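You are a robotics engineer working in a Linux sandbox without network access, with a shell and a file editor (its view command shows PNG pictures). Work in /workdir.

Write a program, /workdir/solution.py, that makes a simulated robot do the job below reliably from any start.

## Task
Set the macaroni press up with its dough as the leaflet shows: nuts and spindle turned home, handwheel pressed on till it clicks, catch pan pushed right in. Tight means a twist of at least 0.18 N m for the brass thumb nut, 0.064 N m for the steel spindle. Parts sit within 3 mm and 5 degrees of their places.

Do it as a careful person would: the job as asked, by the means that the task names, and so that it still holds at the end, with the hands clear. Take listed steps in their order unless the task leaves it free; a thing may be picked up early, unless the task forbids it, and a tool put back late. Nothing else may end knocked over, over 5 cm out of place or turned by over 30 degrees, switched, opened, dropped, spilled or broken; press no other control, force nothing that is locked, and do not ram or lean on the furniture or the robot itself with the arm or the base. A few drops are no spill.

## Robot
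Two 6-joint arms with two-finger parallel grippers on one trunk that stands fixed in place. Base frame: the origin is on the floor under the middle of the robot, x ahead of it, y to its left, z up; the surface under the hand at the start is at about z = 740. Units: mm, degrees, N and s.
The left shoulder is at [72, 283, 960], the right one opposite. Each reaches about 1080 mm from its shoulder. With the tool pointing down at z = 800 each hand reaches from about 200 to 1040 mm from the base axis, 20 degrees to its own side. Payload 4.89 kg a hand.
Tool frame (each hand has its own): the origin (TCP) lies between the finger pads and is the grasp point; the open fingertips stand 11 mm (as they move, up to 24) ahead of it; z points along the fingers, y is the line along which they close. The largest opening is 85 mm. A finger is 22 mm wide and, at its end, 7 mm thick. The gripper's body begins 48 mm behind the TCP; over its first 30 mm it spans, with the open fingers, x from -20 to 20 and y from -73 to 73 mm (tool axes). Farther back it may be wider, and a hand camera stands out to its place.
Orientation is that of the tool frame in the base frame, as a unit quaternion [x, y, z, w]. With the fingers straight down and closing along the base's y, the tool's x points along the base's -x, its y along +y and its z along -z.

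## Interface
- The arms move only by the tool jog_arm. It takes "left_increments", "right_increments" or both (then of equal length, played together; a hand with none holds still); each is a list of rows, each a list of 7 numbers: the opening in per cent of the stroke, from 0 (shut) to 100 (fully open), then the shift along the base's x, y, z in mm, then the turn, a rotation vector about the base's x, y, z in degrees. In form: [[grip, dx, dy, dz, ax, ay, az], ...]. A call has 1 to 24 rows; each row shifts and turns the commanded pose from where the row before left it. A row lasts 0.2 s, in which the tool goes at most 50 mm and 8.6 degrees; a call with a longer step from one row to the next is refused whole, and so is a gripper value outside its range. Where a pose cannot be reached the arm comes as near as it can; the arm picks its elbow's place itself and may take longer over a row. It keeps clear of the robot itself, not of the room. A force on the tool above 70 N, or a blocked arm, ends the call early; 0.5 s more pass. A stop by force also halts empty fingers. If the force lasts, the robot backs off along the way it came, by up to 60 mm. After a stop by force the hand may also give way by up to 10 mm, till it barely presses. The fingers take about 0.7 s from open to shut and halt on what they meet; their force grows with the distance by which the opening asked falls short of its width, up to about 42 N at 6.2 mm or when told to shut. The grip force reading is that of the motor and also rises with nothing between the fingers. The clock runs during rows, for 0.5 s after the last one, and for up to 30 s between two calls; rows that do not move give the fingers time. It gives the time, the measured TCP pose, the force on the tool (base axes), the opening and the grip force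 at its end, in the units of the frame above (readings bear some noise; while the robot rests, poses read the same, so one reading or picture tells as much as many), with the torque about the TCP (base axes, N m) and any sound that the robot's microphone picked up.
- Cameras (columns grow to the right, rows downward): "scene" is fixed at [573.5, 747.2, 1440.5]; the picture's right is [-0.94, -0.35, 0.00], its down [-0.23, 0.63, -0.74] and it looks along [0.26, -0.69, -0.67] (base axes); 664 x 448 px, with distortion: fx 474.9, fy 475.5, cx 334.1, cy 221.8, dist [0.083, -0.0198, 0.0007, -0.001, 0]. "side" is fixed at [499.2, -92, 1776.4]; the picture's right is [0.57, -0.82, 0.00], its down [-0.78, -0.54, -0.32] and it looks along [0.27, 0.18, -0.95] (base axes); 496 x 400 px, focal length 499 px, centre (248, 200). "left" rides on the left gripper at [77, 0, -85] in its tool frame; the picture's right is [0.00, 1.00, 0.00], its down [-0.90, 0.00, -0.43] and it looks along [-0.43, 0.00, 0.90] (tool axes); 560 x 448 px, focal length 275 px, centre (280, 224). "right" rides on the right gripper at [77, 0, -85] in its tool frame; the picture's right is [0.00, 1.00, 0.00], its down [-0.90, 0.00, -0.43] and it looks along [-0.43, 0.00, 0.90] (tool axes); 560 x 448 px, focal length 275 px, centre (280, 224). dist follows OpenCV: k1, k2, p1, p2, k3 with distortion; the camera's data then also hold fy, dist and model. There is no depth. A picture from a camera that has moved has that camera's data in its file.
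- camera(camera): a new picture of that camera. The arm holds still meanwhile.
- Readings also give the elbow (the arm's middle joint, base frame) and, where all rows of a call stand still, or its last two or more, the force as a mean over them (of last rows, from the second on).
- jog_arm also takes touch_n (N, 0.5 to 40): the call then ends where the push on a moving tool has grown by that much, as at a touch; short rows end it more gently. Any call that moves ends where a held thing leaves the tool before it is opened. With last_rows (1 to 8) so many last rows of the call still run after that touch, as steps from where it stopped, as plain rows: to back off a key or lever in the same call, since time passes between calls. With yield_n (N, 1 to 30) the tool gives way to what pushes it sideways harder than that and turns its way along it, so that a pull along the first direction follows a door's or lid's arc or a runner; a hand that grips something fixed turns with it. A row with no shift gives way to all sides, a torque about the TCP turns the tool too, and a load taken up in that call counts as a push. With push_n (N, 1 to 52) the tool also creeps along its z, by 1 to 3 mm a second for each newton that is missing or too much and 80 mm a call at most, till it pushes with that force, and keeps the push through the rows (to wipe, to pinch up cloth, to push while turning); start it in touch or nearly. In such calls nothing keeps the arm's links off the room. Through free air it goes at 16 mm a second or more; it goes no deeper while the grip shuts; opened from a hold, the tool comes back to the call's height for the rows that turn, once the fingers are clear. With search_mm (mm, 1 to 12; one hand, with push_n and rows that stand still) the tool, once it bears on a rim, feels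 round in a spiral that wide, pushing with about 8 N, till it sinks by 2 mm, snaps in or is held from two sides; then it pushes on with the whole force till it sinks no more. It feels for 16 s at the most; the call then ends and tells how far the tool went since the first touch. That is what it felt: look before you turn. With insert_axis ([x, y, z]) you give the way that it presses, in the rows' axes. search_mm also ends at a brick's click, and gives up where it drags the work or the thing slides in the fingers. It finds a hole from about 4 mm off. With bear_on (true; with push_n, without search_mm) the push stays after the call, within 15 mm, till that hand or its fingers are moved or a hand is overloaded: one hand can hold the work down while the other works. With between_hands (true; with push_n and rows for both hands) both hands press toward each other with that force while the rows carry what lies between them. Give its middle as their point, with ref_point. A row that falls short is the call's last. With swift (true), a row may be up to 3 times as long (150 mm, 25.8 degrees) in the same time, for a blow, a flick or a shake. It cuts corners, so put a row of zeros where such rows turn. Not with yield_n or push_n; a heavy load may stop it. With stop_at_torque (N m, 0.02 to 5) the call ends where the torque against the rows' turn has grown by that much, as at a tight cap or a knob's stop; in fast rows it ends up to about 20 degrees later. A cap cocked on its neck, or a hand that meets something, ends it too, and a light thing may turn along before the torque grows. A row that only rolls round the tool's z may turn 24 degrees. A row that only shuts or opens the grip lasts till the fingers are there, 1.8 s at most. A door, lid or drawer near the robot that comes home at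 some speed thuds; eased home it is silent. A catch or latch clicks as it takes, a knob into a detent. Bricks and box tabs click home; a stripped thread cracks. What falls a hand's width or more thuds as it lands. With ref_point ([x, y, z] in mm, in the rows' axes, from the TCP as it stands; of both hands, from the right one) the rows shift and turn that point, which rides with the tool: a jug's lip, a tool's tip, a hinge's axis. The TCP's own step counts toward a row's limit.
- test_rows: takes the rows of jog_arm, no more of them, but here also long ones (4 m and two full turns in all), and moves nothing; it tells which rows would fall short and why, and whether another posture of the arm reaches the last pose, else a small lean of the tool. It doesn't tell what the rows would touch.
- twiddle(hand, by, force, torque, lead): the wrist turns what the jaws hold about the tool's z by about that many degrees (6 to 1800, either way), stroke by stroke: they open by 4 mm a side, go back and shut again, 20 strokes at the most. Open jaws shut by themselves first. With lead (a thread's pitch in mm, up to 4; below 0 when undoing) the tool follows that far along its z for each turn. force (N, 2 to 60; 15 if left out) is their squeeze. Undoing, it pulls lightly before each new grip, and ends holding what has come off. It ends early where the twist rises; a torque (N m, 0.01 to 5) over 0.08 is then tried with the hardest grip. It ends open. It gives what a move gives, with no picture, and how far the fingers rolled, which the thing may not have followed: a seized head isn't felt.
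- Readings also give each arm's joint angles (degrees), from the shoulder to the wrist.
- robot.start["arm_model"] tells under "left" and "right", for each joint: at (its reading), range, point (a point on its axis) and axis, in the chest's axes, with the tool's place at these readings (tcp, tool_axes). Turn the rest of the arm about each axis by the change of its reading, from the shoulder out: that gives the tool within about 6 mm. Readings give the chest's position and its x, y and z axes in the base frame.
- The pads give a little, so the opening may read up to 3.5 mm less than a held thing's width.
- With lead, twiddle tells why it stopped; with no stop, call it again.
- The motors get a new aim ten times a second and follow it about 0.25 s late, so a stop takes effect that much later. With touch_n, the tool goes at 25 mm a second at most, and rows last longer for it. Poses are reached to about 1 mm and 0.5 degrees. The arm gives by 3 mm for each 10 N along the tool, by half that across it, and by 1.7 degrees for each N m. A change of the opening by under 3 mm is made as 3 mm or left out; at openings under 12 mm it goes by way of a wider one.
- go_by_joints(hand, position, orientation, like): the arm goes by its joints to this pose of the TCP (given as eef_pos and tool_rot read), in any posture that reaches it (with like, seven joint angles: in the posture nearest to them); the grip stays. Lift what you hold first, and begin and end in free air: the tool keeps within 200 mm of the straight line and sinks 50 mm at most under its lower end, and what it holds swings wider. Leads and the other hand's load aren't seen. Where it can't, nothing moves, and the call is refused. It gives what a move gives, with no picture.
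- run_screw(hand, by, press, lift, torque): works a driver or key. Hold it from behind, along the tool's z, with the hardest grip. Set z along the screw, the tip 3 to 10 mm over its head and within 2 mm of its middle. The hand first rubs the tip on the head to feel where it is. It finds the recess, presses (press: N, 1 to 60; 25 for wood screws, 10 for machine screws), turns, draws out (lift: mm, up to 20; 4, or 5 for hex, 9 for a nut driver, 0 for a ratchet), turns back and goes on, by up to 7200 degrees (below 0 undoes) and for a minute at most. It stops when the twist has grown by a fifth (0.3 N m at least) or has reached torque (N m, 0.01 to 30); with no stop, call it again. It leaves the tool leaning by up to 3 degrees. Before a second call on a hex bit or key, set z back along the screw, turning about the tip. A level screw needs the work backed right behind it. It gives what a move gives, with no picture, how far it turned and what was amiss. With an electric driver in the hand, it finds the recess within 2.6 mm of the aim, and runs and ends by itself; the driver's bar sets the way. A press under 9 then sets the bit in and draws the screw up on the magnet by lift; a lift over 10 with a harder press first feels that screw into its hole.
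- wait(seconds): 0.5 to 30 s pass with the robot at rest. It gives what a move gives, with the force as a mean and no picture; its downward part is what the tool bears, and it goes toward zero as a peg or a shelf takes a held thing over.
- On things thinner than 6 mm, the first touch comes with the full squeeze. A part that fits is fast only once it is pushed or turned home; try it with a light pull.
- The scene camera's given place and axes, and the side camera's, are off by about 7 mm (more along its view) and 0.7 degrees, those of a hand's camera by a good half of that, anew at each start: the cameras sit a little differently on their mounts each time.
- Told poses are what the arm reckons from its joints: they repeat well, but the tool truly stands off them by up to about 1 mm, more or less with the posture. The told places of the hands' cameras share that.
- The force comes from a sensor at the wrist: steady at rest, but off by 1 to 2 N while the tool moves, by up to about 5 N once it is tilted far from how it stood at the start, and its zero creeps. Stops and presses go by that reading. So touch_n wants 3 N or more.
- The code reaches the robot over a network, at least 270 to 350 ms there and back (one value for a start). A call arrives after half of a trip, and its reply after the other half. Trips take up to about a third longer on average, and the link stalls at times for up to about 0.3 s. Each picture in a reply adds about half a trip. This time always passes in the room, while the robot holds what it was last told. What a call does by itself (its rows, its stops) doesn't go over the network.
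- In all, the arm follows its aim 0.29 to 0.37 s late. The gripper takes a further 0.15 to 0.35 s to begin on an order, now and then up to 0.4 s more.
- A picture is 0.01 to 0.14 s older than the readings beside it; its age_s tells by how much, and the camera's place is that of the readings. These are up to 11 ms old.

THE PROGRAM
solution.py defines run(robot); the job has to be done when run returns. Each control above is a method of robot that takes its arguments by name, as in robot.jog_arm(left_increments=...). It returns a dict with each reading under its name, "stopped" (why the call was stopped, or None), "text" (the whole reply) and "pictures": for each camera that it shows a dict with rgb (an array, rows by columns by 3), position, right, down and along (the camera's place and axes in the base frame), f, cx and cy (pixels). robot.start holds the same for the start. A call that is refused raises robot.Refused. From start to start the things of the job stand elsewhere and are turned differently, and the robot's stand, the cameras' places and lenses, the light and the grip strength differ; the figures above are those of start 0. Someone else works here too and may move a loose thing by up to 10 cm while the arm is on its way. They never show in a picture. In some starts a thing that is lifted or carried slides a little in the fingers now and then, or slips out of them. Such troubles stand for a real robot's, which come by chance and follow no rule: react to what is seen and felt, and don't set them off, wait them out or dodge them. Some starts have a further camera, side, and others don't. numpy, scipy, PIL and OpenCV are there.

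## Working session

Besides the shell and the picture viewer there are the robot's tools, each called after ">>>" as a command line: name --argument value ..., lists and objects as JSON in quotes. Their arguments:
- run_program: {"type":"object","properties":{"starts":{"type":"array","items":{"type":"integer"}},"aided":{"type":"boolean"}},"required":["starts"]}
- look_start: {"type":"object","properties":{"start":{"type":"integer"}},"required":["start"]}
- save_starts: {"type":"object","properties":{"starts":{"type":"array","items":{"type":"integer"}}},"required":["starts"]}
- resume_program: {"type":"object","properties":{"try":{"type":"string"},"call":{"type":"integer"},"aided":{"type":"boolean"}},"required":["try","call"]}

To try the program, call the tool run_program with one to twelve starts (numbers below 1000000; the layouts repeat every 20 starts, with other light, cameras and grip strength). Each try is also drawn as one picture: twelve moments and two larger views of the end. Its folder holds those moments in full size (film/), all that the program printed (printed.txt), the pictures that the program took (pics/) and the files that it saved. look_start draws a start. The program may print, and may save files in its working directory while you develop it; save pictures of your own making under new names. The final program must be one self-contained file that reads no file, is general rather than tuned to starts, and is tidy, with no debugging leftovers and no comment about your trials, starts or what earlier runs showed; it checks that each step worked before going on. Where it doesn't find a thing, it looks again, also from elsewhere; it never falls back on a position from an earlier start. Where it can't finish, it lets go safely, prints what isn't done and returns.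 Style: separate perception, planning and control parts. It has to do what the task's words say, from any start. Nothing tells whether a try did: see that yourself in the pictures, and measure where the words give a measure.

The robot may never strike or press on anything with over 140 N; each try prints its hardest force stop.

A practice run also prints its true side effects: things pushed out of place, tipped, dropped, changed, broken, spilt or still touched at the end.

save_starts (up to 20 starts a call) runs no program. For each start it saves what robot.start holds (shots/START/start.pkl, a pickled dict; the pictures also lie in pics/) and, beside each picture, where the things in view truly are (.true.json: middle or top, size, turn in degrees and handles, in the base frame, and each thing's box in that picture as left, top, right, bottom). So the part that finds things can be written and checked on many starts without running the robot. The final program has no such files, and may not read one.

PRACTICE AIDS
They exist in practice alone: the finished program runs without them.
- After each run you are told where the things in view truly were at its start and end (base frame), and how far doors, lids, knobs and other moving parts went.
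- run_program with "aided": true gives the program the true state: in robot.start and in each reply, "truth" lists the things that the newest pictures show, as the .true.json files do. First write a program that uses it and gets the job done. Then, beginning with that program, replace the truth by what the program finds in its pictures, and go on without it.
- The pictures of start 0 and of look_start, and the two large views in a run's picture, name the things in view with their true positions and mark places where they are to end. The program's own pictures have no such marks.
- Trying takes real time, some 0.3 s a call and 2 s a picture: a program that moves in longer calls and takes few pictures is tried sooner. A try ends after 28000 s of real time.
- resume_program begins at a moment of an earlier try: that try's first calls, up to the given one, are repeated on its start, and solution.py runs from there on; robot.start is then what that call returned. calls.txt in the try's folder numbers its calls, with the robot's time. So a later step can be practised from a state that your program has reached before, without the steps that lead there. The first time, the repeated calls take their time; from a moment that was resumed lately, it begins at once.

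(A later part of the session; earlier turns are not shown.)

```bash
cd /workdir && cat src/a_geometry.py && cat rp.py ed.py lg.sh build.sh
```

```text
"""Sets up the macaroni press as its leaflet shows.

The file has four parts: geometry (shapes of the things and of the hand), perception (model edges
fitted to the hand cameras' pictures), planning (choice of grasps that touch nothing else) and
control (arm moves and the steps of the job). Units: mm, degrees, N; poses are in the base frame.
"""
from copy import copy
from dataclasses import dataclass, field
from functools import cache, cached_property
from itertools import groupby, pairwise, product

import cv2
import numpy as np
from scipy.spatial.transform import Rotation

# ======================================================================================
# Geometry
# ======================================================================================

TABLE, BOARD = 740.0, 749.0
LEVELS = np.array([TABLE, BOARD, 753.4, 806.2, 922.0])  # where a part may lie: also on the apron, deck or bridge
UP = np.array([0.0, 0.0, 1.0])
OPEN = 85.0  # the widest opening of the fingers


def unit(v):
    v = np.asarray(v, float)
    return v / np.maximum(np.linalg.norm(v, axis=-1, keepdims=True), 1e-9)


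def turn(vector):
    """Rotation matrix of a rotation vector in degrees."""
    return cv2.Rodrigues(np.radians(np.asarray(vector, float)))[0]


def turn_between(start, end):
    """Rotation vector, in degrees, that takes one orientation into another."""
    return Rotation.from_matrix(end @ start.T).as_rotvec(degrees=True)


def wrap(angle, period=360.0):
    return (angle + period / 2) % period - period / 2


def pointing_down(yaw=0.0, lean=0.0):
    """Tool orientation. At yaw 0 the camera is on the robot's side; lean > 0 swings the body over it."""
    return turn(UP * yaw) @ turn([0, -lean, 0]) @ np.diag([-1.0, 1.0, -1.0])


@dataclass
class Pose:
    p: np.ndarray
    R: np.ndarray = field(default_factory=lambda: np.eye(3))

    def __post_init__(self):
        self.p = np.array(self.p, float)

    def __call__(self, points):
        return np.asarray(points, float) @ self.R.T + self.p

    def __matmul__(self, other):
        return Pose(self(other.p), self.R @ other.R)

    def inverse(self):
        return Pose(-self.R.T @ self.p, self.R.T)

    def shifted(self, by):
        return Pose(self.p + by, self.R)

    @property
    def axis(self):
        return self.R[:, 2]

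    @property
    def yaw(self):
        return np.degrees(np.arctan2(self.R[1, 0], self.R[0, 0]))

    @property
    def tilt(self):
        return np.degrees(np.arccos(np.clip(self.R[2, 2], -1, 1)))


class Shape:
    """A body of boxes and round pieces along its z axis, with the edges that show in pictures."""

    def __init__(self, spacing=3.0):
        self.spacing = spacing
        self.boxes, self.rounds, self.outlines = [], [], []
        self.points, self.tangents = np.zeros((0, 3)), np.zeros((0, 3))

    def _add(self, points, tangents):
        self.points = np.vstack([self.points, points])
        self.tangents = np.vstack([self.tangents, np.broadcast_to(tangents, points.shape)])
        return self

    def _stations(self, length):
        count = max(2, int(length / self.spacing))
        return ((np.arange(count) + 0.5) / count)[:, None]

    def line(self, start, end):
        start, end = np.array(start, float), np.array(end, float)
        return self._add(start + self._stations(np.linalg.norm(end - start)) * (end - start), unit(end - start))

    def polygon(self, corners, z):
        for start, end in zip(corners, np.roll(corners, -1, axis=0)):
            self.line([*start, z], [*end, z])
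        return self

    def rectangle(self, x, y, z):
        return self.polygon([(x[0], y[0]), (x[1], y[0]), (x[1], y[1]), (x[0], y[1])], z)

    def circle(self, radius, z, at=(0, 0)):
        angle = 2 * np.pi * self._stations(max(2 * np.pi * radius, 12 * self.spacing))[:, 0]
        cos, sin, zero = np.cos(angle), np.sin(angle), 0 * angle
        return self._add(np.c_[at[0] + radius * cos, at[1] + radius * sin, zero + z], np.c_[-sin, cos, zero])

    def box(self, x, y, z):
        self.boxes.append(np.array([x, y, z], float).T)
        return self

    def round(self, radius, z, at=(0, 0), top_radius=None, rims=(1,), outline=True):
        radii = (radius, radius if top_radius is None else top_radius)
        self.rounds.append((np.array(at, float), radii, z))
        if outline:
            self.outlines.append(self.rounds[-1])
        for end in rims:
            self.circle(radii[end], z[end], at)
        return self

    def core(self, radius, z):
        """A round piece that shows no edges: what stands out beyond rounded rims."""
        return self.round(radius, z, rims=(), outline=False)

    def lowest(self, R):
        """Height of the body's lowest point over its origin, in an orientation."""
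        down = R[2]
        boxes = [np.minimum(low * down, high * down).sum() for low, high in self.boxes]
        rounds = [np.r_[at, h] @ down - r * np.hypot(*down[:2])
                  for at, radii, z in self.rounds for r, h in zip(radii, z)]
        return min(boxes + rounds)

    def distances(self, points):
        """Distances of points from each piece of the body, a row for a piece; below zero inside it."""
        beyond = [np.abs(points - (low + high) / 2) - (high - low) / 2 for low, high in self.boxes]
        beyond += [np.c_[np.linalg.norm(points[:, :2] - at, axis=1) - max(radii),
                         np.abs(points[:, 2] - np.mean(z)) - (z[1] - z[0]) / 2] for at, radii, z in self.rounds]
        return np.array([np.linalg.norm(np.maximum(by, 0), axis=1) + np.minimum(by.max(1), 0) for by in beyond])

    def hides(self, points, eye, margin=-0.3):
        """Which points the body hides from the eye (all in the body's frame)."""
        ray = eye - points
        ray = np.where(np.abs(ray) < 1e-9, 1e-9, ray)
        hidden = np.zeros(len(points), bool)
        for low, high in self.boxes:
            a, b = (low - margin - points) / ray, (high + margin - points) / ray
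            hidden |= np.maximum(np.minimum(a, b).max(1), 0) < np.minimum(np.maximum(a, b).min(1), 1)
        for at, radii, z in self.rounds:
            a, b = (z[0] - margin - points[:, 2]) / ray[:, 2], (z[1] + margin - points[:, 2]) / ray[:, 2]
            enter, leave = np.maximum(np.minimum(a, b), 0), np.minimum(np.maximum(a, b), 1)
            offset, flat = points[:, :2] - at, ray[:, :2]
            nearest = np.clip(-(offset * flat).sum(1) / (flat * flat).sum(1), enter, leave)
            radius = np.interp(points[:, 2] + nearest * ray[:, 2], z, radii)
            hidden |= (enter < leave) & (np.linalg.norm(offset + nearest[:, None] * flat, axis=1) < radius + margin)
        return hidden

    def edges(self, eye):
        """Points and directions of the edges that show from the eye (in the body's frame)."""
        points, tangents = [self.points], [self.tangents]
        for at, radii, z in self.outlines:
            way = eye[:2] - at
            reach = radii[0] + (radii[1] - radii[0]) * (eye[2] - z[0]) / (z[1] - z[0])
            if np.linalg.norm(way) < abs(reach) + 1:
                continue
            for spread in np.arccos(reach / np.linalg.norm(way)) * np.array([-1, 1]):
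                angle = np.arctan2(way[1], way[0]) + spread
                low, high = (np.r_[at + r * np.array([np.cos(angle), np.sin(angle)]), h] for r, h in zip(radii, z))
                points.append(low + self._stations(z[1] - z[0]) * (high - low))
                tangents.append(np.broadcast_to(unit(high - low), points[-1].shape))
        points, tangents = np.vstack(points), np.vstack(tangents)
        seen = ~self.hides(points, eye)
        return points[seen], tangents[seen]


def finger_reach(width):
    """How far the fingertips stand ahead of the TCP at an opening."""
    return np.sqrt(57.09 ** 2 - (width / 2 - 5) ** 2) - 32.54


def finger_hulls(width):
    """Corner sets, in the tool frame, of convex pieces that cover the fingers and their linkage."""
    tip, y = finger_reach(width), width / 2
    pieces = [(11.5, [(y, tip), (y + 8, tip), (y + 15, tip - 38), (y, tip - 38)]),
              (14.5, [(y - 2, tip - 37), (y + 15, tip - 37), (y + 21, tip - 56), (y - 2, tip - 50)]),
              (20.0, [(y - 2, tip - 38), (y + 12, tip - 44), (19, -90), (6, -80)]),
              (14.0, [(y + 8, tip - 44), (y + 21, tip - 52), (0.13 * width + 62, -72), (0.13 * width + 62, -95),
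                      (30, -100)])]
    return [np.array([(x * half, side * across, z) for x in (-1, 1) for across, z in corners])
            for half, corners in pieces for side in (-1, 1)]


def hand_spheres(width):
    """Rows of x, y, z and radius, in the tool frame, of balls that cover the hand."""
    tip, y, knuckle = finger_reach(width), width / 2, 0.13 * width + 48
    finger = [(x, y + 4, tip - back, 4.2) for x in (-7, 0, 7) for back in (4, 12)]
    for x in (-1, 1):
        finger += [(5 * x, y + 6, tip - 22, 6), (4 * x, y + 7.5, tip - 33, 8), (2 * x, y + 9, tip - 47, 13),
                   (6 * x, (y + 7 + knuckle) / 2, -58, 14), (6 * x, knuckle, -72, 14), (6 * x, knuckle, -88, 14)]
    finger += [(0, 20, -68, 20), (0, 18, -100, 36)]
    body = [(0, 0, -115, 40), (0, 0, -140, 42), (0, 0, -170, 48)]
    fittings = [(80, 0, -100, 22), (55, 0, -112, 18), (-43, 0, -102, 20)]
    return np.vstack([finger, np.multiply(finger, [1, -1, 1, 1]), body, fittings])


def pad_edges():
    """Edges of the fully open finger pads, in the tool frame."""
    shape = Shape(2.5)
    for y in (-1, 1):
        shape.line((11, y * 44.3, -25), (11, y * 44.3, 5)).line((11, y * 49.5, -25), (11, y * 49.5, -3))
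        shape.line((11, y * 44.8, -27), (11, y * 49, -27)).line((-6, y * 42.8, 10.4), (6, y * 42.8, 10.4))
        shape.line((-10.85, y * 42.8, -25), (-10.85, y * 42.8, 5))
    return shape


POST = 64.0  # from the press's axis
DECK = (-82, 82), (-40.1, 40.1), (56, 66.2)  # the plate that bears the die, in the stand's frame


def stand_shape():
    """Origin on the table under the press's axis, x along the posts, the apron toward -y."""
    shape = Shape(4)
    for x, y, z in (((-94.4, 94.4), (-99.4, 59.5), (0, 13.4)), DECK):
        shape.box(x, y, z).rectangle(x, y, z[1])
    shape.circle(39.8, 70).circle(27.4, 70).circle(20.4, 66.3)
    for side in (-1, 1):
        shape.box(sorted((side * 50, side * 76)), (-36, 36), (14, 56))
        shape.round(7.8, (66, 168), at=(side * POST, 0)).round(3.95, (168, 194.6), at=(side * POST, 0))
    return shape


def dough_shape():
    """A slug that bulges a little in its middle."""
    shape = Shape(2).round(23.1, (2, 27.5), top_radius=24, rims=(0,))
    return shape.round(24, (27.5, 52.6), top_radius=23.1).core(17, (0, 55))


def bridge_shape():
    x, y = (-79.9, 79.9), (-14.8, 14.8)
    shape = Shape(3).box(x, y, (0, 14)).rectangle(x, y, 14.2).rectangle(x, y, 0.5).circle(6.2, 14)
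    return shape.circle(4.2, 14, (POST, 0)).circle(4.2, 14, (-POST, 0))


def nut_shape():
    shape = Shape(1.5).round(13.6, (6, 16), rims=(0, 1)).round(8, (0, 6), rims=(0,))
    return shape.circle(3.8, 16).circle(3.8, 0)


def spindle_shape():
    corners = [turn(UP * angle)[:2, 1] * 12 for angle in range(0, 360, 60)]
    shape = Shape(1.5).core(10.5, (61.3, 75.8)).polygon(corners, 75.8).polygon(corners, 61.3)
    for corner in corners:
        shape.line([*corner, 61.3], [*corner, 75.8])
    return shape.round(5, (75.8, 86.7)).round(5, (0, 61.3), rims=())


def handwheel_shape():
    shape = Shape(2).round(27.6, (17.5, 23.6), rims=(0, 1)).core(22, (20, 26))
    return shape.round(12, (0, 17.5), rims=(0,)).circle(5, 0)


def pan_shape():
    """Origin under the middle of the tray, the handle toward -y."""
    shape = Shape(2.5).box((-33, 33), (-33, 33), (0, 2.5)).box((-7.8, 7.8), (-69.8, -34.7), (7.8, 17.8))
    for wall in ((-34.6, -32.5), (32.5, 34.6)):
        shape.box(wall, (-34.6, 34.6), (0, 18.6)).box((-34.6, 34.6), wall, (0, 18.6))
    for side in turned(360, 90):
        for y, z in ((34.7, 18.6), (32.4, 18.7), (28.8, 2.6)):
            shape.line(side @ [5 - y, y, z], side @ [y - 5, y, z])
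    for z in (7.8, 17.8):
        shape.line([-7.8, -37, z], [-7.8, -68, z]).line([7.8, -37, z], [7.8, -68, z])
        shape.line([-6, -69.8, z], [6, -69.8, z])
    return shape


def leaflet_shape():
    """The leaning sheet, with the origin on its lower edge below the red panel and z off its face."""
    shape = Shape(5).box((-364, 56), (0, 328), (-60, 0))
    return shape.rectangle((-40.5, 40.5), (15, 81), 0).line((-150, 0, 0), (56, 0, 0))


def ring(radius, z, count=8):
    return np.array([turn(UP * 360 * i / count) @ [radius, 0, z] for i in range(count)])


def lattice(xs, ys, zs):
    return np.stack(np.meshgrid(xs, ys, zs, indexing="ij"), -1).reshape(-1, 3).astype(float)


def turned(period, step, base=np.eye(3)):
    return [turn(UP * yaw) @ base for yaw in np.arange(0, period, step)]


def lying(R):
    return abs(R[2, 2]) < 0.6


def tipped(*angles):
    """Orientations of a round part that leans by these angles, to any side."""
    return [R for angle in angles for R in turned(360, 45 if angle < 30 else 20, turn([0, angle, 0]))]


@dataclass(frozen=True)
class Grip:
    """A place where a part can be taken."""
    middle: tuple  # of the faces that the pads bear on
    width: float
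    depth: float  # by which the fingertips pass the middle
    spins: range = range(0, 360, 15)  # the yaws of the tool that fit it
    feel: float = 0  # how much deeper the fingers go unless they touch the ground first

    @property
    def level(self):
        """Height of an upright tool's TCP over the part's origin."""
        return self.middle[2] - self.depth + finger_reach(self.width)


@dataclass(eq=False)
class Part:
    name: str
    shape: Shape
    patches: list  # (colour, points that show it), the most telling first
    rests: list  # the orientations in which it is looked for first
    fallen: list = ()  # and those in which it may lie after a fall
    height: float = 0
    grip: Grip = None  # for putting it in
    other_grips: list = ()  # for standing it upright first
    reversible: bool = False

    @property
    def on_side(self):
        """The orientation in which it lies on level ground with its top toward x."""
        return turn([0, 85.7, 0]) @ turn(UP * 30) if self is SPINDLE else turn([0, 90, 0])

    def patches_in(self, R):
        """A lying spindle mirrors what is around it, so that only its ribs tell."""
        return RIBS if self is SPINDLE and lying(R) else self.patches


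UPRIGHT = [np.eye(3)]
UPSIDE_DOWN = turn([180, 0, 0])
PADS = pad_edges()
SIDE_WALL = Shape().box((0, 1500), (-900, -635), (0, 2000))  # from the stand's y
PRINT = lattice(np.linspace(-364, 56, 15), np.linspace(5, 328, 12), [0])  # over the leaflet's face
RIBS = [("ribs", lattice([0], [0], np.arange(3, 60, 5)))]

HOLDER = Part(
    "holder", Shape(2).round(17, (0, 30)).circle(6.3, 30),
    patches=[("shade", ring(2, 28, 4)), ("wood", ring(12, 30))], rests=UPRIGHT)
STAND = Part(
    "stand", stand_shape(),
    patches=[("red", lattice([-85, -30, 30, 85], [-90, -60, 52], [13])), ("red", lattice([-45, 45], [-30, 30], [66]))],
    rests=turned(360, 6))
LEAFLET = Part(
    "leaflet", leaflet_shape(),
    patches=[("red", lattice([-33, -15, 15, 33], [22, 35, 74], [0])), ("plain", lattice([-48, 48], [8, 48, 72], [0]))],
    rests=turned(360, 8, turn([55, 0, 0])))
DIE = Part(
    "die", Shape(2).round(26.2, (0.2, 15.1), rims=(0, 1)).core(24, (0, 16)), height=16,
    patches=[("brass", ring(21, 8))], rests=UPRIGHT + tipped(20), fallen=tipped(45, 70, 90),
    grip=Grip((0, 0, 8), 53, 2), other_grips=[Grip((0, 0, 8), 53, 7), Grip((0, 0, -1.5), 53, 11, feel=3)])
BARREL = Part(
    "barrel", Shape(2).round(29.7, (1, 75.3), rims=(0, 1)).circle(26.8, 75.3), height=75, reversible=True,
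    patches=[("shade", ring(17, 75))], rests=UPRIGHT + tipped(10), fallen=tipped(90),
    grip=Grip((0, 0, 60), 60, 10), other_grips=[Grip((0, 0, 37), 60, 10)])
DOUGH = Part(
    "dough", dough_shape(), height=55, reversible=True,
    patches=[("dough", np.r_[ring(16, 9, 5), ring(16, 46, 5)])],
    rests=UPRIGHT + tipped(15) + turned(180, 15, turn([90, 0, 0])),
    grip=Grip((0, 0, 41), 47, 8), other_grips=[Grip((0, 0, 27.5), 48, 8)])
PLUNGER = Part(
    "plunger", Shape(2).round(25.9, (2, 17), rims=(0, 1)).round(11.7, (17, 28.4)).core(21, (0, 17)), height=29,
    patches=[("white", np.r_[ring(20, 14), ring(6, 26, 3)])],
    rests=UPRIGHT + tipped(20), fallen=tipped(45, 90, 120, 142) + [UPSIDE_DOWN],
    grip=Grip((0, 0, 23), 24, 4.5), other_grips=[Grip((0, 0, 9.5), 52, 7)])
BRIDGE = Part(
    "bridge", bridge_shape(), height=14,
    patches=[("red", lattice([-74, -45, -20, 20, 45, 74], [-7, 7], [11]))], rests=turned(180, 5),
    grip=Grip((0, 0, 7), 30, 4, range(0, 360, 180)))
NUT = Part(
    "nut", nut_shape(), height=16,
    patches=[("brass", ring(9.5, 11))], rests=UPRIGHT + tipped(25, 50), fallen=tipped(90, 155) + [UPSIDE_DOWN],
    grip=Grip((0, 0, 11), 28, 7), other_grips=[Grip((0, 0, -1.5), 28, 11, feel=4)])
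SPINDLE = Part(
    "spindle", spindle_shape(), height=87,
    patches=[("steel", np.r_[ring(7, 72, 6), [[0, 0, 84]]])], rests=turned(60, 15),
    fallen=[R @ turn(UP * 30) for tilt in (60, 72, 85, 97, 110, 122) for R in turned(360, 8, turn([0, tilt, 0]))],
    grip=Grip((0, 0, 68), 21, 9, range(30, 360, 60)),
    other_grips=[Grip((0, 0, z), width, 4, range(0, 360, 60), feel=4) for z, width in ((65, 23), (46, 11), (26, 11))])
HANDWHEEL = Part(
    "handwheel", handwheel_shape(), height=26,
    patches=[("black", np.r_[ring(21, 21), ring(8, 21, 3)])],
    rests=UPRIGHT + tipped(25, 45), fallen=tipped(90, 135, 158) + [UPSIDE_DOWN],
    grip=Grip((0, 0, 20.5), 56, 9.5), other_grips=[Grip((0, 0, 2), 24, 8)])
PAN = Part(
    "pan", pan_shape(), height=20,
    patches=[("black", lattice([-3, 3], [-44, -53, -62], [13])), ("mirror", lattice([-18, 0, 18], [-18, 0, 18], [8]))],
    rests=turned(360, 8), fallen=turned(360, 8, UPSIDE_DOWN),
    grip=Grip((0, -55, 13), 16, 6, range(90, 360, 180)),
    other_grips=[Grip((0, -55, 1), 16, 11, range(90, 360, 180), feel=3), Grip((0, 0, 12), 69, 7, range(0, 360, 90))])


@dataclass(frozen=True)
class Thread:
    pitch: float
    torque: float  # N m, to which it is tightened
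    snug: float  # N m, from which it is turned in small steps
    step: float  # degrees


@dataclass(eq=False)
class Seat:
    """A part's place in the stand's frame, with two heights over it."""
    part: Part
    pose: Pose
    mouth: float = 0  # where the part would meet a rim if it were out of line
    rest: float = 0  # to where it is lowered
    thread: Thread = None

    @property
    def fast(self):
        """Whether the part is screwed or clicked on, so that it is felt or heard to be home."""
        return self.thread is not None or self.part is HANDWHEEL

    @property
    def hover(self):
        """How far over its rest the part is lined up."""
        return self.mouth - self.rest + 10

    @property
    def leeway(self):
        """How far over its rest a part may stop that has gone in."""
        return max(2.5, 1.5 + (self.mouth - self.rest) / 3)


NUT_THREAD, SPINDLE_THREAD = Thread(1.25, 0.26, 0.12, 3), Thread(4, 0.11, 0.07, 1.5)
BARREL_SEAT, DOUGH_SEAT = Seat(BARREL, Pose([0, 0, 70]), 12), Seat(DOUGH, Pose([0, 0, 82]), 63, 34)
SEATS = [  # in the leaflet's order
    Seat(DIE, Pose([0, 0, 66]), 4),
    BARREL_SEAT,
    DOUGH_SEAT,
    Seat(PLUNGER, Pose([0, 0, 137]), 8),
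    Seat(BRIDGE, Pose([0, 0, 168]), 27),
    Seat(NUT, Pose([POST, 0, 182]), 13, 7, NUT_THREAD),
    Seat(NUT, Pose([-POST, 0, 182]), 13, 7, NUT_THREAD),
    Seat(SPINDLE, Pose([0, 0, 166.5]), 15.5, 13.5, SPINDLE_THREAD),
    Seat(HANDWHEEL, Pose([0, 0, 242]), 11, 2)]
PAN_HOME = Seat(PAN, Pose([0, 0, 14]))
from dev import *
def pics(run):
    P=pickle.load(open(glob.glob(f'/workdir/runs/{run}')[0]+'/pics.pkl','rb'))
    for p in P: p['rgb']=cv2.imdecode(p['rgb'],1)
    return P
def view(p):
    c=Camera(); c.mount=Pose(*p['mount']); return View(p,c,p['w'])
def crop(v,point,half,k):
    q=v.project(np.array(point,float)); return up(cv2.getRectSubPix(v.rgb,(2*half,2*half),tuple(map(float,q))),k)
def ptruth(p,n): return [t for t in p['truth'] or [] if t['name'].endswith(n)]
def edit(p,pairs):
    s=open(p).read()
    for a,b in pairs:
        assert s.count(a)==1,(p,s.count(a),a[:70])
        s=s.replace(a,b)
    open(p,'w').write(s)
def between(p,start,end,new):
    s=open(p).read(); a=s.index(start); b=s.index(end,a) if end else len(s)
    open(p,'w').write(s[:a]+new+s[b:])
A,B,C,D='src/a_geometry.py','src/b_perception.py','src/c_planning.py','src/d_control.py'
#!/bin/bash
# lg.sh run from to [pattern to drop]
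awk -v a=$2 -v b=$3 '$1+0>=a && $1+0<=b' runs/$1/log.txt | grep -v -E "${4:-XXXX}" | sed -e 's/stopped in row/ROW/; s/(right hand)//; s/(left hand)//; s/  */ /g; s/; the commanded.*//; s/the force on the tool changed by.*/TOUCH/; s/the torque grew.*/TORQUE/' | cut -c1-${W:-170}
#!/bin/bash
cd /workdir; cat src/[a-z]_*.py > solution.py
[ "$1" = final ] || cat z_debug.py >> solution.py
[ -n "$2" ] && cat $2 >> solution.py
python -m py_compile solution.py && echo built $(wc -l < solution.py)
```

```bash
cd /workdir && cat src/c_planning.py
```

```text
# ======================================================================================
# Planning
# ======================================================================================

HIGHEST = 1055.0  # of the TCP, so that the wrist stays under the shelf
FARTHEST = 980.0  # no part is looked for beyond this x
OVER_POSTS = 207.0  # in the stand's frame: at this height a part clears the studs
STANDOFF = 50.0  # from here a hand has its last look at a part
CLEAR = 0.03  # the risk of a pose that is well away from everything
STILL = np.zeros((1, 3))
WAY_UP = UP * np.array([[0], [15], [35], [70], [120]])
PAN_LAID = Pose([0, -52, 14])  # in the stand's frame: the pan's nose is between the rails
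PAN_LIFT = 11.0  # it is carried there over the rails and under the deck
PAN_HOVER = 60.0  # and comes straight down before the deck from this much higher


class Chain:
    """An arm's joints, as the robot describes them."""

    def __init__(self, start, side):
        model = start["arm_model"][side]
        chest = Pose(start["chest position"], np.transpose(start["chest axes"]))
        self.home, self.limits, points, axes = (np.delete(model[key], 2, 0) for key in ("at", "range", "point", "axis"))
        self.points, self.axes = chest(points), unit(axes @ chest.R.T)
        self.tool = chest @ Pose(model["tcp"], np.transpose(model["tool_axes"]))
        self.sense = np.sign(self.axes[5] @ self.tool.axis)

    def _forward(self, angles):
        moved, points, axes = Pose(np.zeros(3)), [], []
        for angle, point, axis in zip(angles - self.home[:5], self.points, self.axes):
            points.append(moved(point))
            axes.append(moved.R @ axis)
            R = turn(axis * angle)
            moved = moved @ Pose(point - R @ point, R)
        return moved @ self.tool, np.array(points), np.array(axes)

    def posture(self, pose):
        """The wrist's roll about the tool's z and balls that cover the forearm; None if out of reach."""
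        angles = self.home[:5]
        for _ in range(15):
            tool, points, axes = self._forward(angles)
            error = np.r_[pose.p - tool.p, 300 * (pose.axis - tool.axis)]
            if np.abs(error).max() < 1:
                break
            step = np.linalg.lstsq(np.c_[np.cross(axes, tool.p - points), 300 * np.cross(axes, tool.axis)].T, error)[0]
            angles = angles + np.degrees(step) / max(1, np.abs(step).max() / 0.5)
        else:
            return None
        roll = wrap(self.sense * self.home[5] + turn_between(tool.R, pose.R) @ tool.axis)
        if abs(roll) > 168 or np.any(angles < self.limits[:5, 0] + 12) or np.any(angles > self.limits[:5, 1] - 12):
            return None
        joints = [points[2], points[3], points[4], tool([0, 0, -242]), tool([0, 0, -190])]
        centres = np.vstack([np.linspace(a, b, 1 + int(np.linalg.norm(b - a) / 40)) for a, b in pairwise(joints)])
        return roll, np.c_[centres, np.full(len(centres), 52)]

    def reaches(self, position):
        return self.posture(Pose(position, pointing_down())) is not None

    def within_reach(self, pose):
        """A pose, drawn toward the shoulder as far as the arm needs."""
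        inward = unit((self.points[0] - pose.p) * [1, 1, 0])
        return next(filter(self.posture, (pose.shifted(inward * by) for by in range(0, 400, 8))), pose)


class Scene:
    """What is known of the things on the table."""

    def __init__(self):
        self.stand = self.leaflet = self.holder = None
        self.loose = []  # sightings
        self.seated = []
        self.views = []  # from high up, for what the models leave out
        self.misses = []  # the tool poses in which taking a part has just failed
        self.mirages = []  # sightings that a close look did not bear out
        self.dents = []  # the directions in which the dough has given way

    def press(self):
        pieces = [(seat.part.shape, self.stand @ seat.pose) for seat in self.seated]
        return [(STAND.shape, self.stand)] + pieces if self.stand else []

    def note(self, seen):
        """Enters a sighting in place of those that it contradicts."""
        self.loose = [other for other in self.loose if not other.near(seen)] + [seen]

    def forget(self, *sightings):
        self.loose = [seen for seen in self.loose if seen not in sightings]

    def settle(self, seat):
        """Enters a part as seated, in place of all sightings but those that may be of its twin."""
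        self.seated.append(seat)
        twin = any(other.part is seat.part for other in SEATS if other not in self.seated)
        self.loose = [seen for seen in self.loose if seen.part is not seat.part or (twin and seen.score < GUESSED)]

    def dented(self, tool):
        """How often the dough has given way along the line on which a tool closes."""
        return sum((dent @ tool.R[:, 1]) ** 2 for dent in self.dents)

    def fixtures(self):
        others = [(LEAFLET.shape, self.leaflet), (SIDE_WALL, self.stand and Pose(self.stand.p * [0, 1, 0]))]
        return self.press() + [(shape, pose) for shape, pose in others if pose]

    def solids(self, but=None):
        loose = [(seen.part.shape, seen.pose) for seen in self.loose if seen is not but]
        holders = [self.holder] if self.holder else [seen.pose for seen in self.loose if seen.in_holder]
        return self.fixtures() + loose + [(HOLDER.shape, pose) for pose in holders]

    def room(self, points):
        """Distances of points from the press, the leaflet and the wall."""
        return np.min([shape.distances(at.inverse()(points)).min(0) for shape, at in self.fixtures()], axis=0)

    def cells(self, xs, ys):
        """Places where a loose part may be: on the table, on the boards or on a flat top of the press."""
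        cells = lattice(xs[xs < FARTHEST], ys, LEVELS)
        return cells[(self.room(cells + UP * 6) > 4) & ((cells[:, 2] <= BOARD) | (self.room(cells - UP * 2) < 0))]

    def cells_round(self, point, reach):
        return self.cells(*(middle + np.arange(-reach, reach, 2.5) for middle in point[:2]))

    def admits(self, seen):
        """Whether a sighting can be that of a loose part: low down or over the deck, and inside nothing."""
        low = seen.middle[2] < BOARD + 55 or np.all(np.abs(self.stand.inverse()(seen.middle)[:2]) < [95, 55])
        return seen.score > SEEN and low and seen.middle[0] < FARTHEST and self.room(seen.middle[None])[0] > 0

    def way_out(self, seen):
        """The shift that brings a part out from under the deck, so that it can rise."""
        x, y, z = self.stand.inverse()(seen.pose(seen.part.shape.points)).T
        side, clear = np.sign(y.mean()), DECK[1][1] + 4
        under = (np.abs(x) < DECK[0][1]) & (z < DECK[2][0])
        return self.stand.R[:, 1] * side * (clear - (side * y[under]).min(initial=clear))

    def doubted(self, seen):
        """A sighting, marked down for each time that the part was not found there."""
        times = sum(old.part is seen.part and old.near(seen, 30) for old in self.mirages)
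        return Sighting(seen.part, seen.pose, seen.score * 0.75 ** times)

    def ground(self, points):
        """Height of the table, or of a board if one is there or may be."""
        near, far = ((points * [1, 1, 0] + UP * BOARD)[:, None] + ring(radius, 0, 6) for radius in (5, 22))
        table, wood = ([has_colour(self.views, around, name) for around in (near, far)] for name in ("table", "wood"))
        return np.where(table[0] - 3 * wood[0] + (table[1] - wood[1]) / 2 > 0.15, TABLE, BOARD)

    def doubt(self, points):
        """Share of the points that pictures show, but never against bare table or board."""
        shown = free = np.zeros(len(points), bool)
        for view in self.views:
            pixels = view.project(points[:, None])
            bare = view.sample(pixels, view.colour("table")) + view.sample(pixels, view.colour("wood")) > 0.4
            shown, free = shown | view.shows(pixels)[:, 0], free | (view.shows(pixels) & bare)[:, 0]
        return np.mean(shown & ~free)

    def risk(self, chain, pose, hand, shifts=STILL, but=None):
        """How near an arm comes to things as its tool is shifted from a pose: 0 far off, 1 or more touching."""
        posture = chain.posture(pose)
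        if posture is None:
            return np.inf
        balls = np.vstack([np.c_[pose(hand[:, :3]), hand[:, 3]], posture[1]])
        centres, radii = (balls[:, :3] + shifts[:, None]).reshape(-1, 3), np.tile(balls[:, 3], len(shifts))
        risk = sum(np.exp(-((shape.distances(at.inverse()(centres)) - radii) / (2 + radii / 5)).min(1)).sum()
                   for shape, at in self.solids(but))
        bottoms = centres[:, 2] - radii
        low, bulky = bottoms < BOARD + 20, (bottoms < TABLE + 130) & (radii > 15)
        if low.any():
            risk += np.exp(-((bottoms[low] - self.ground(centres[low])) / (1 + radii[low] / 8)).min())
        if bulky.any():
            risk += 0.2 * self.doubt(centres[bulky] - UP * radii[bulky, None])
        return risk

    def cost(self, chain, pose, *sweep, roll=0):
        """The risk, and a little more for a wrist that is far from a roll."""
        risk = self.risk(chain, pose, *sweep)
        return risk + 0.05 * ((chain.posture(pose)[0] - roll) / 120) ** 2 if risk < np.inf else risk

    def visit_cost(self, chain, tool, hand, but=None):
        """The cost of taking or leaving a part: the hand comes and goes along its fingers, or out and up."""
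        back, out = -tool.axis * np.array([[0], [12], [28], [STANDOFF]]), self.way_out(but) if but else STILL[0]
        if not all(chain.posture(tool.shifted(by)) for by in (back[-1], out + UP * STANDOFF)):
            return np.inf
        missed = sum(np.exp(-(np.linalg.norm(turn_between(tool.R, miss.R)) / 35) ** 2) for miss in self.misses
                     if np.linalg.norm(tool.p - miss.p) < 30)
        return self.cost(chain, tool, hand, np.vstack([out + WAY_UP, back, back[-1] + WAY_UP[2:]]), but) + 0.6 * missed


@dataclass
class Grasp:
    part: Part
    grip: Grip
    hold: Pose  # the tool in the part's frame
    lean: float  # of the tool from the part's axis
    spare: float  # by how much the fingers are opened beyond the part's width
    tool: Pose  # where the part is taken

    @property
    def opening(self):
        return min(self.grip.width + self.spare, OPEN)

    @property
    def lays(self):
        """Whether it is a grasp of the spindle that serves only to lay it where there is more room."""
        return self.part is SPINDLE and (self.grip.width < 15 or not -35 < self.lean < 65)

    @property
    def hand(self):
        return np.vstack([hand_spheres(self.grip.width), hand_spheres(self.opening)])

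    @property
    def fits(self):
        """Whether the pads bear on the part and nothing else of the hand meets it."""
        shape, width = self.part.shape, self.grip.width
        hand = hand_spheres(width + 5)
        pads = self.hold(lattice([-6, 0, 6], [width / 2 - 1.5], finger_reach(width) - np.r_[3, 8, 15]))
        return (shape.distances(self.hold(hand[:, :3])) - hand[:, 3]).min() > 0 and shape.distances(pads).min() < 0.5

    @property
    def load(self):
        """The hand with the part in it."""
        points = self.hold.inverse()(self.part.shape.edges(np.array([1e4, 0, 0]))[0][::4])
        return np.vstack([hand_spheres(self.grip.width), np.c_[points, np.full(len(points), 12)]])


def lean_cost(pose):
    return 0.25 * ((180 - pose.tilt) / 45) ** 3


def cheapest(options, dear):
    """The least cost and its thing among (cost, thing) pairs, where dear(thing) adds to the cost."""
    least, best = np.inf, None
    for cost, thing in sorted(options, key=lambda option: option[0]):
        if cost >= least:
            break
        cost += dear(thing)
        if cost < least:
            least, best = cost, thing
    return least, best


def grasps(seen, grip, leans):
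    """The grasps of a sighted part, each with its cost for a leaning tool, a shallow grip and tight fingers."""
    part = seen.part
    for at in [seen.pose] + [seen.pose @ Pose(UP * part.height, UPSIDE_DOWN)] * part.reversible:
        for spin, lean, short in product(grip.spins, leans, (0, 3, 6)):
            R = pointing_down(spin, lean)
            hold = Pose(grip.middle + R[:, 2] * (grip.depth - short - finger_reach(grip.width)), R)
            cost = lean_cost(at @ hold) + 0.025 * short ** 2
            if cost < 1.5:
                yield cost, Grasp(part, grip, hold, lean, 20, at @ hold)
                yield cost + 0.15, Grasp(part, grip, hold, lean, 10, at @ hold)


def settings(grasp):
    """Ways to set a held part down, with their costs: upright, so that it tips toward that, or as it lay."""
    hand, part = grasp.hand, grasp.part
    tips = {86: 1.1} if grasp.lays else {0: 0, 30: 0.4, 50: 0.6, 65: 0.8, 75: 1.4, 85: 1.6, 180: 2.7}
    for tip in tips if grasp.lays or abs(grasp.lean) > 60 else (0,):
        R = turn(grasp.hold.R[:, 1] * np.copysign(tip, grasp.lean))
        pose = Pose(-R[:, 2] * [1, 1, 0] * part.height / 2 - UP * part.shape.lowest(R), R)
        drop = max(0, 2 + (hand[:, 3] - (pose @ grasp.hold)(hand[:, :3])[:, 2]).max())
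        yield lean_cost(pose @ grasp.hold) + tips[tip] + drop / 6, pose.shifted(UP * drop)


def plan_grasp(scene, chain, seen):
    """A straight grasp or, where that is hard to make, a leaning one to stand the part upright with."""
    def dear(grasp):
        return scene.visit_cost(chain, grasp.tool, grasp.hand, seen) + 0.8 * (part is DOUGH) * scene.dented(grasp.tool)

    part = seen.part
    detour = 0.3 if seen.pose.tilt > 12 or part is PAN else 1.0
    straight = cheapest(grasps(seen, part.grip, [0]), dear)
    if straight[0] < detour:
        return straight
    leans, grips = {0, -128, 128, *range(-165, 181, 15)}, [*part.other_grips] + [part.grip] * (part is not DOUGH)
    leaning = cheapest([(cost + detour + min(cost for cost, _ in settings(grasp)), grasp)
                        for grip in grips for cost, grasp in grasps(seen, grip, leans) if grasp.fits], dear)
    return min(straight, leaning, key=lambda plan: plan[0])


def plan_pan_entry(scene, chain, grasp, but=None):
    """Where the held pan comes down before the deck: straight, or with its handle swung aside."""
    handle = np.vstack([grasp.hand, [*grasp.hold.inverse()([0, -64, 13]), 9]])
    options = []
    for yaw in (0, -12, 12, -24, 24):
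        R = turn(UP * yaw)
        options.append((abs(yaw) / 200, Pose([0, -47 - 35 * abs(R[1, 0]), PAN_LAID.p[2] + PAN_LIFT] - R[:, 1] * 35, R)))

    def dear(entry):
        tool = scene.stand @ entry @ grasp.hold
        return scene.cost(chain, tool, handle, WAY_UP, but) if chain.posture(tool.shifted(UP * PAN_HOVER)) else np.inf

    return cheapest(options, dear)


def plan_pan_grasp(scene, chain, seen):
    """A grasp of the pan's handle with which it can also be laid between the rails."""
    def dear(grasp):
        cost = scene.visit_cost(chain, grasp.tool, grasp.hand, seen)
        cost += scene.cost(chain, scene.stand @ PAN_LAID @ grasp.hold, grasp.hand, WAY_UP, seen)
        return cost + plan_pan_entry(scene, chain, grasp, seen)[0] if cost < 5 else cost + 5

    return cheapest(grasps(seen, PAN.grip, range(-40, 41, 5)), dear)


def plan_pan_turn(scene, chain, seen):
    """After how many parts the pan is laid ready: after all, unless the press would then bar the arm's way."""
    costs = {}
    for count in (len(SEATS), 7, 1):
        later = copy(scene)
        later.seated = SEATS[:count]
        later.loose = [other for other in scene.loose if other.part not in [seat.part for seat in later.seated]]
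        costs[count] = plan_pan_grasp(later, chain, seen)[0]
        if costs[count] < 0.6:
            break
    return min(costs, key=costs.get)


def plan_pan_push(scene, chain, way):
    """The pose in which shut fingers end when they have pushed the pan's handle in by a given way."""
    options, out = [], -scene.stand.R[:, 1]
    for spin, sideways, outward, aside in product(range(0, 360, 90), range(-40, 41, 10), range(0, 41, 10), (0, -9, 9)):
        R = turn([outward, 0, 0]) @ turn([0, sideways, 0]) @ pointing_down(spin)
        x, y, z = (lattice([-11, 11], [-8, 8], [finger_reach(0)]) @ R.T).T
        tool = scene.stand @ Pose([aside - x.mean(), -70 - y.max(), 19 - z.min()], R)
        options.append((lean_cost(tool) + abs(aside) / 40, tool))
    sweep = np.vstack([out * np.arange(0, way, 20)[:, None], out * way + WAY_UP, out * 15 + WAY_UP])

    def dear(tool):
        reached = all(chain.posture(tool.shifted(out * by + UP * STANDOFF)) for by in (15, way))
        return scene.cost(chain, tool, hand_spheres(0), sweep) if reached else np.inf

    return cheapest(options, dear)


def plan_seating(scene, chain, grasp, seat):
    """Where a held part is lowered to, turned so that the hand keeps clearest; a screw's has room to turn."""
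    hand = np.vstack([hand_spheres(grasp.grip.width + spare) for spare in (0, 14)])

    def dear(place):
        tool = scene.stand @ place @ grasp.hold
        near, high = tool.shifted(UP * seat.hover), tool.shifted(UP * max(seat.hover, OVER_POSTS - place.p[2]))
        if not chain.posture(near):
            return np.inf
        way = np.vstack([np.linspace(tool.p, near.p, 3), np.linspace(near.p, chain.within_reach(high).p, 4)])
        return scene.cost(chain, tool, hand, way - tool.p, roll=-110 if seat.thread else 0)

    return cheapest([(0, seat.pose @ Pose(UP * seat.rest, turn(UP * spin))) for spin in grasp.grip.spins], dear)


def free_spots(scene, chain, near):
    """Bare, flat places to stand a part on that an arm reaches, the best first."""
    spots = lattice(np.arange(450, 800, 15), near[1] + np.arange(-450, 451, 15), [TABLE, BOARD])
    around = spots[:, None] + np.r_[ring(42, 0, 12), ring(20, 0, 6)]
    bare = np.where(spots[:, 2] == TABLE, *(has_colour(scene.views, around, name) for name in ("table", "wood")))
    room = np.min([shape.distances(at.inverse()(spots + UP * 8)).min(0) for shape, at in scene.solids()], axis=0)
    cost = 4 * (1 - bare) + np.exp((50 - room) / 20) + np.linalg.norm(spots - near, axis=1) / 500
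    kept = []
    for index in np.argsort(cost):
        if all(np.linalg.norm(spots[index] - spot) > 35 for _, spot in kept) and chain.reaches(spots[index] + UP * 200):
            kept.append((cost[index], spots[index]))
            if len(kept) == 6:
                break
    return kept


def plan_put_down(scene, chain, grasp, next_chain):
    """Where, and how turned, a held part is set down so that it can be taken anew."""
    def dear(pose):
        cost = scene.visit_cost(chain, pose @ grasp.hold, grasp.hand)
        if cost < 5 and (part is PAN or grasp.lays):
            grip, lean = (PAN.grip, 0) if part is PAN else (SPINDLE.other_grips[0], 45)
            cost += min(5, cheapest(grasps(Sighting(part, pose, GUESSED), grip, [lean]),
                                    lambda later: scene.visit_cost(next_chain, later.tool, later.hand))[0])
        return cost

    part = grasp.part
    spots = [(0, scene.holder.p)] if part is SPINDLE and not grasp.lays else free_spots(scene, next_chain, grasp.tool.p)
    return cheapest([(spot_cost + cost, Pose(spot, R) @ setting) for spot_cost, spot in spots
                     for cost, setting in settings(grasp) for R in turned(360, 30)], dear)


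def plan_probes(tool):
    """Shifts at which a held tip is tried in a hole; the picture tells less of where it is across the fingers."""
    steps = [(3 * i + 1.5 * j, 2 * j) for i in range(-3, 4) for j in (-1, 0, 1)]
    across = unit(np.cross(tool.R[:, 1], UP))
    return np.array(sorted(steps, key=lambda by: np.hypot(by[0] / 3, by[1]))) @ [across, np.cross(UP, across)]


def first_clear(options, risk, margin):
    """The first option whose risk is under a margin; failing that, the first that is about as good as any."""
    rated = []
    for option in options:
        rated.append((risk(option), option))
        if rated[-1][0] < margin:
            return option
    least = min(value for value, _ in rated)
    return next((option for value, option in rated if value < least + margin / 3), rated[-1][1])


def plan_look(scene, chain, position, yaw, lean, hand):
    """The lowest clear pose at or over a position, as near to a yaw as the wrist can roll."""
    bearing = np.degrees(np.arctan2(*(position - chain.points[0])[1::-1]))
    R = pointing_down(bearing + np.clip(wrap(yaw - bearing), -155, 155), lean)
    y = max(position[1], scene.stand.p[1] - 460) if scene.stand else position[1]
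    heights = np.r_[np.arange(position[2], HIGHEST, 15), HIGHEST]
    poses = (chain.within_reach(Pose([position[0], y, z], R)) for z in heights)
    return first_clear(poses, lambda pose: scene.risk(chain, pose, hand), CLEAR)


def between(start, end, roll, share):
    """A pose on the way from one to another along which the tool rolls by the given angle."""
    swing = turn_between(start.R, end.R @ turn(-UP * roll))
    return Pose(start.p + share * (end.p - start.p), turn(share * swing) @ start.R @ turn(UP * share * roll))


def plan_route(scene, chain, start, end, roll, hand):
    """The two corners of a way that rises no higher than it needs to, crosses over and comes down."""
    def risk(corners):
        count = 2 + int(max(np.linalg.norm(corners[1].p - corners[0].p) / 25, abs(roll) / 15))
        return max(scene.risk(chain, between(*corners, roll, share), hand) for share in np.linspace(0, 1, count))

    heights = np.r_[np.arange(max(start.p[2], end.p[2]), HIGHEST, 20), max(HIGHEST, end.p[2])]
    routes = ([chain.within_reach(pose.shifted(UP * (z - pose.p[2]))) for pose in (start, end)] for z in heights)
    return first_clear(routes, risk, 3 * CLEAR)
```

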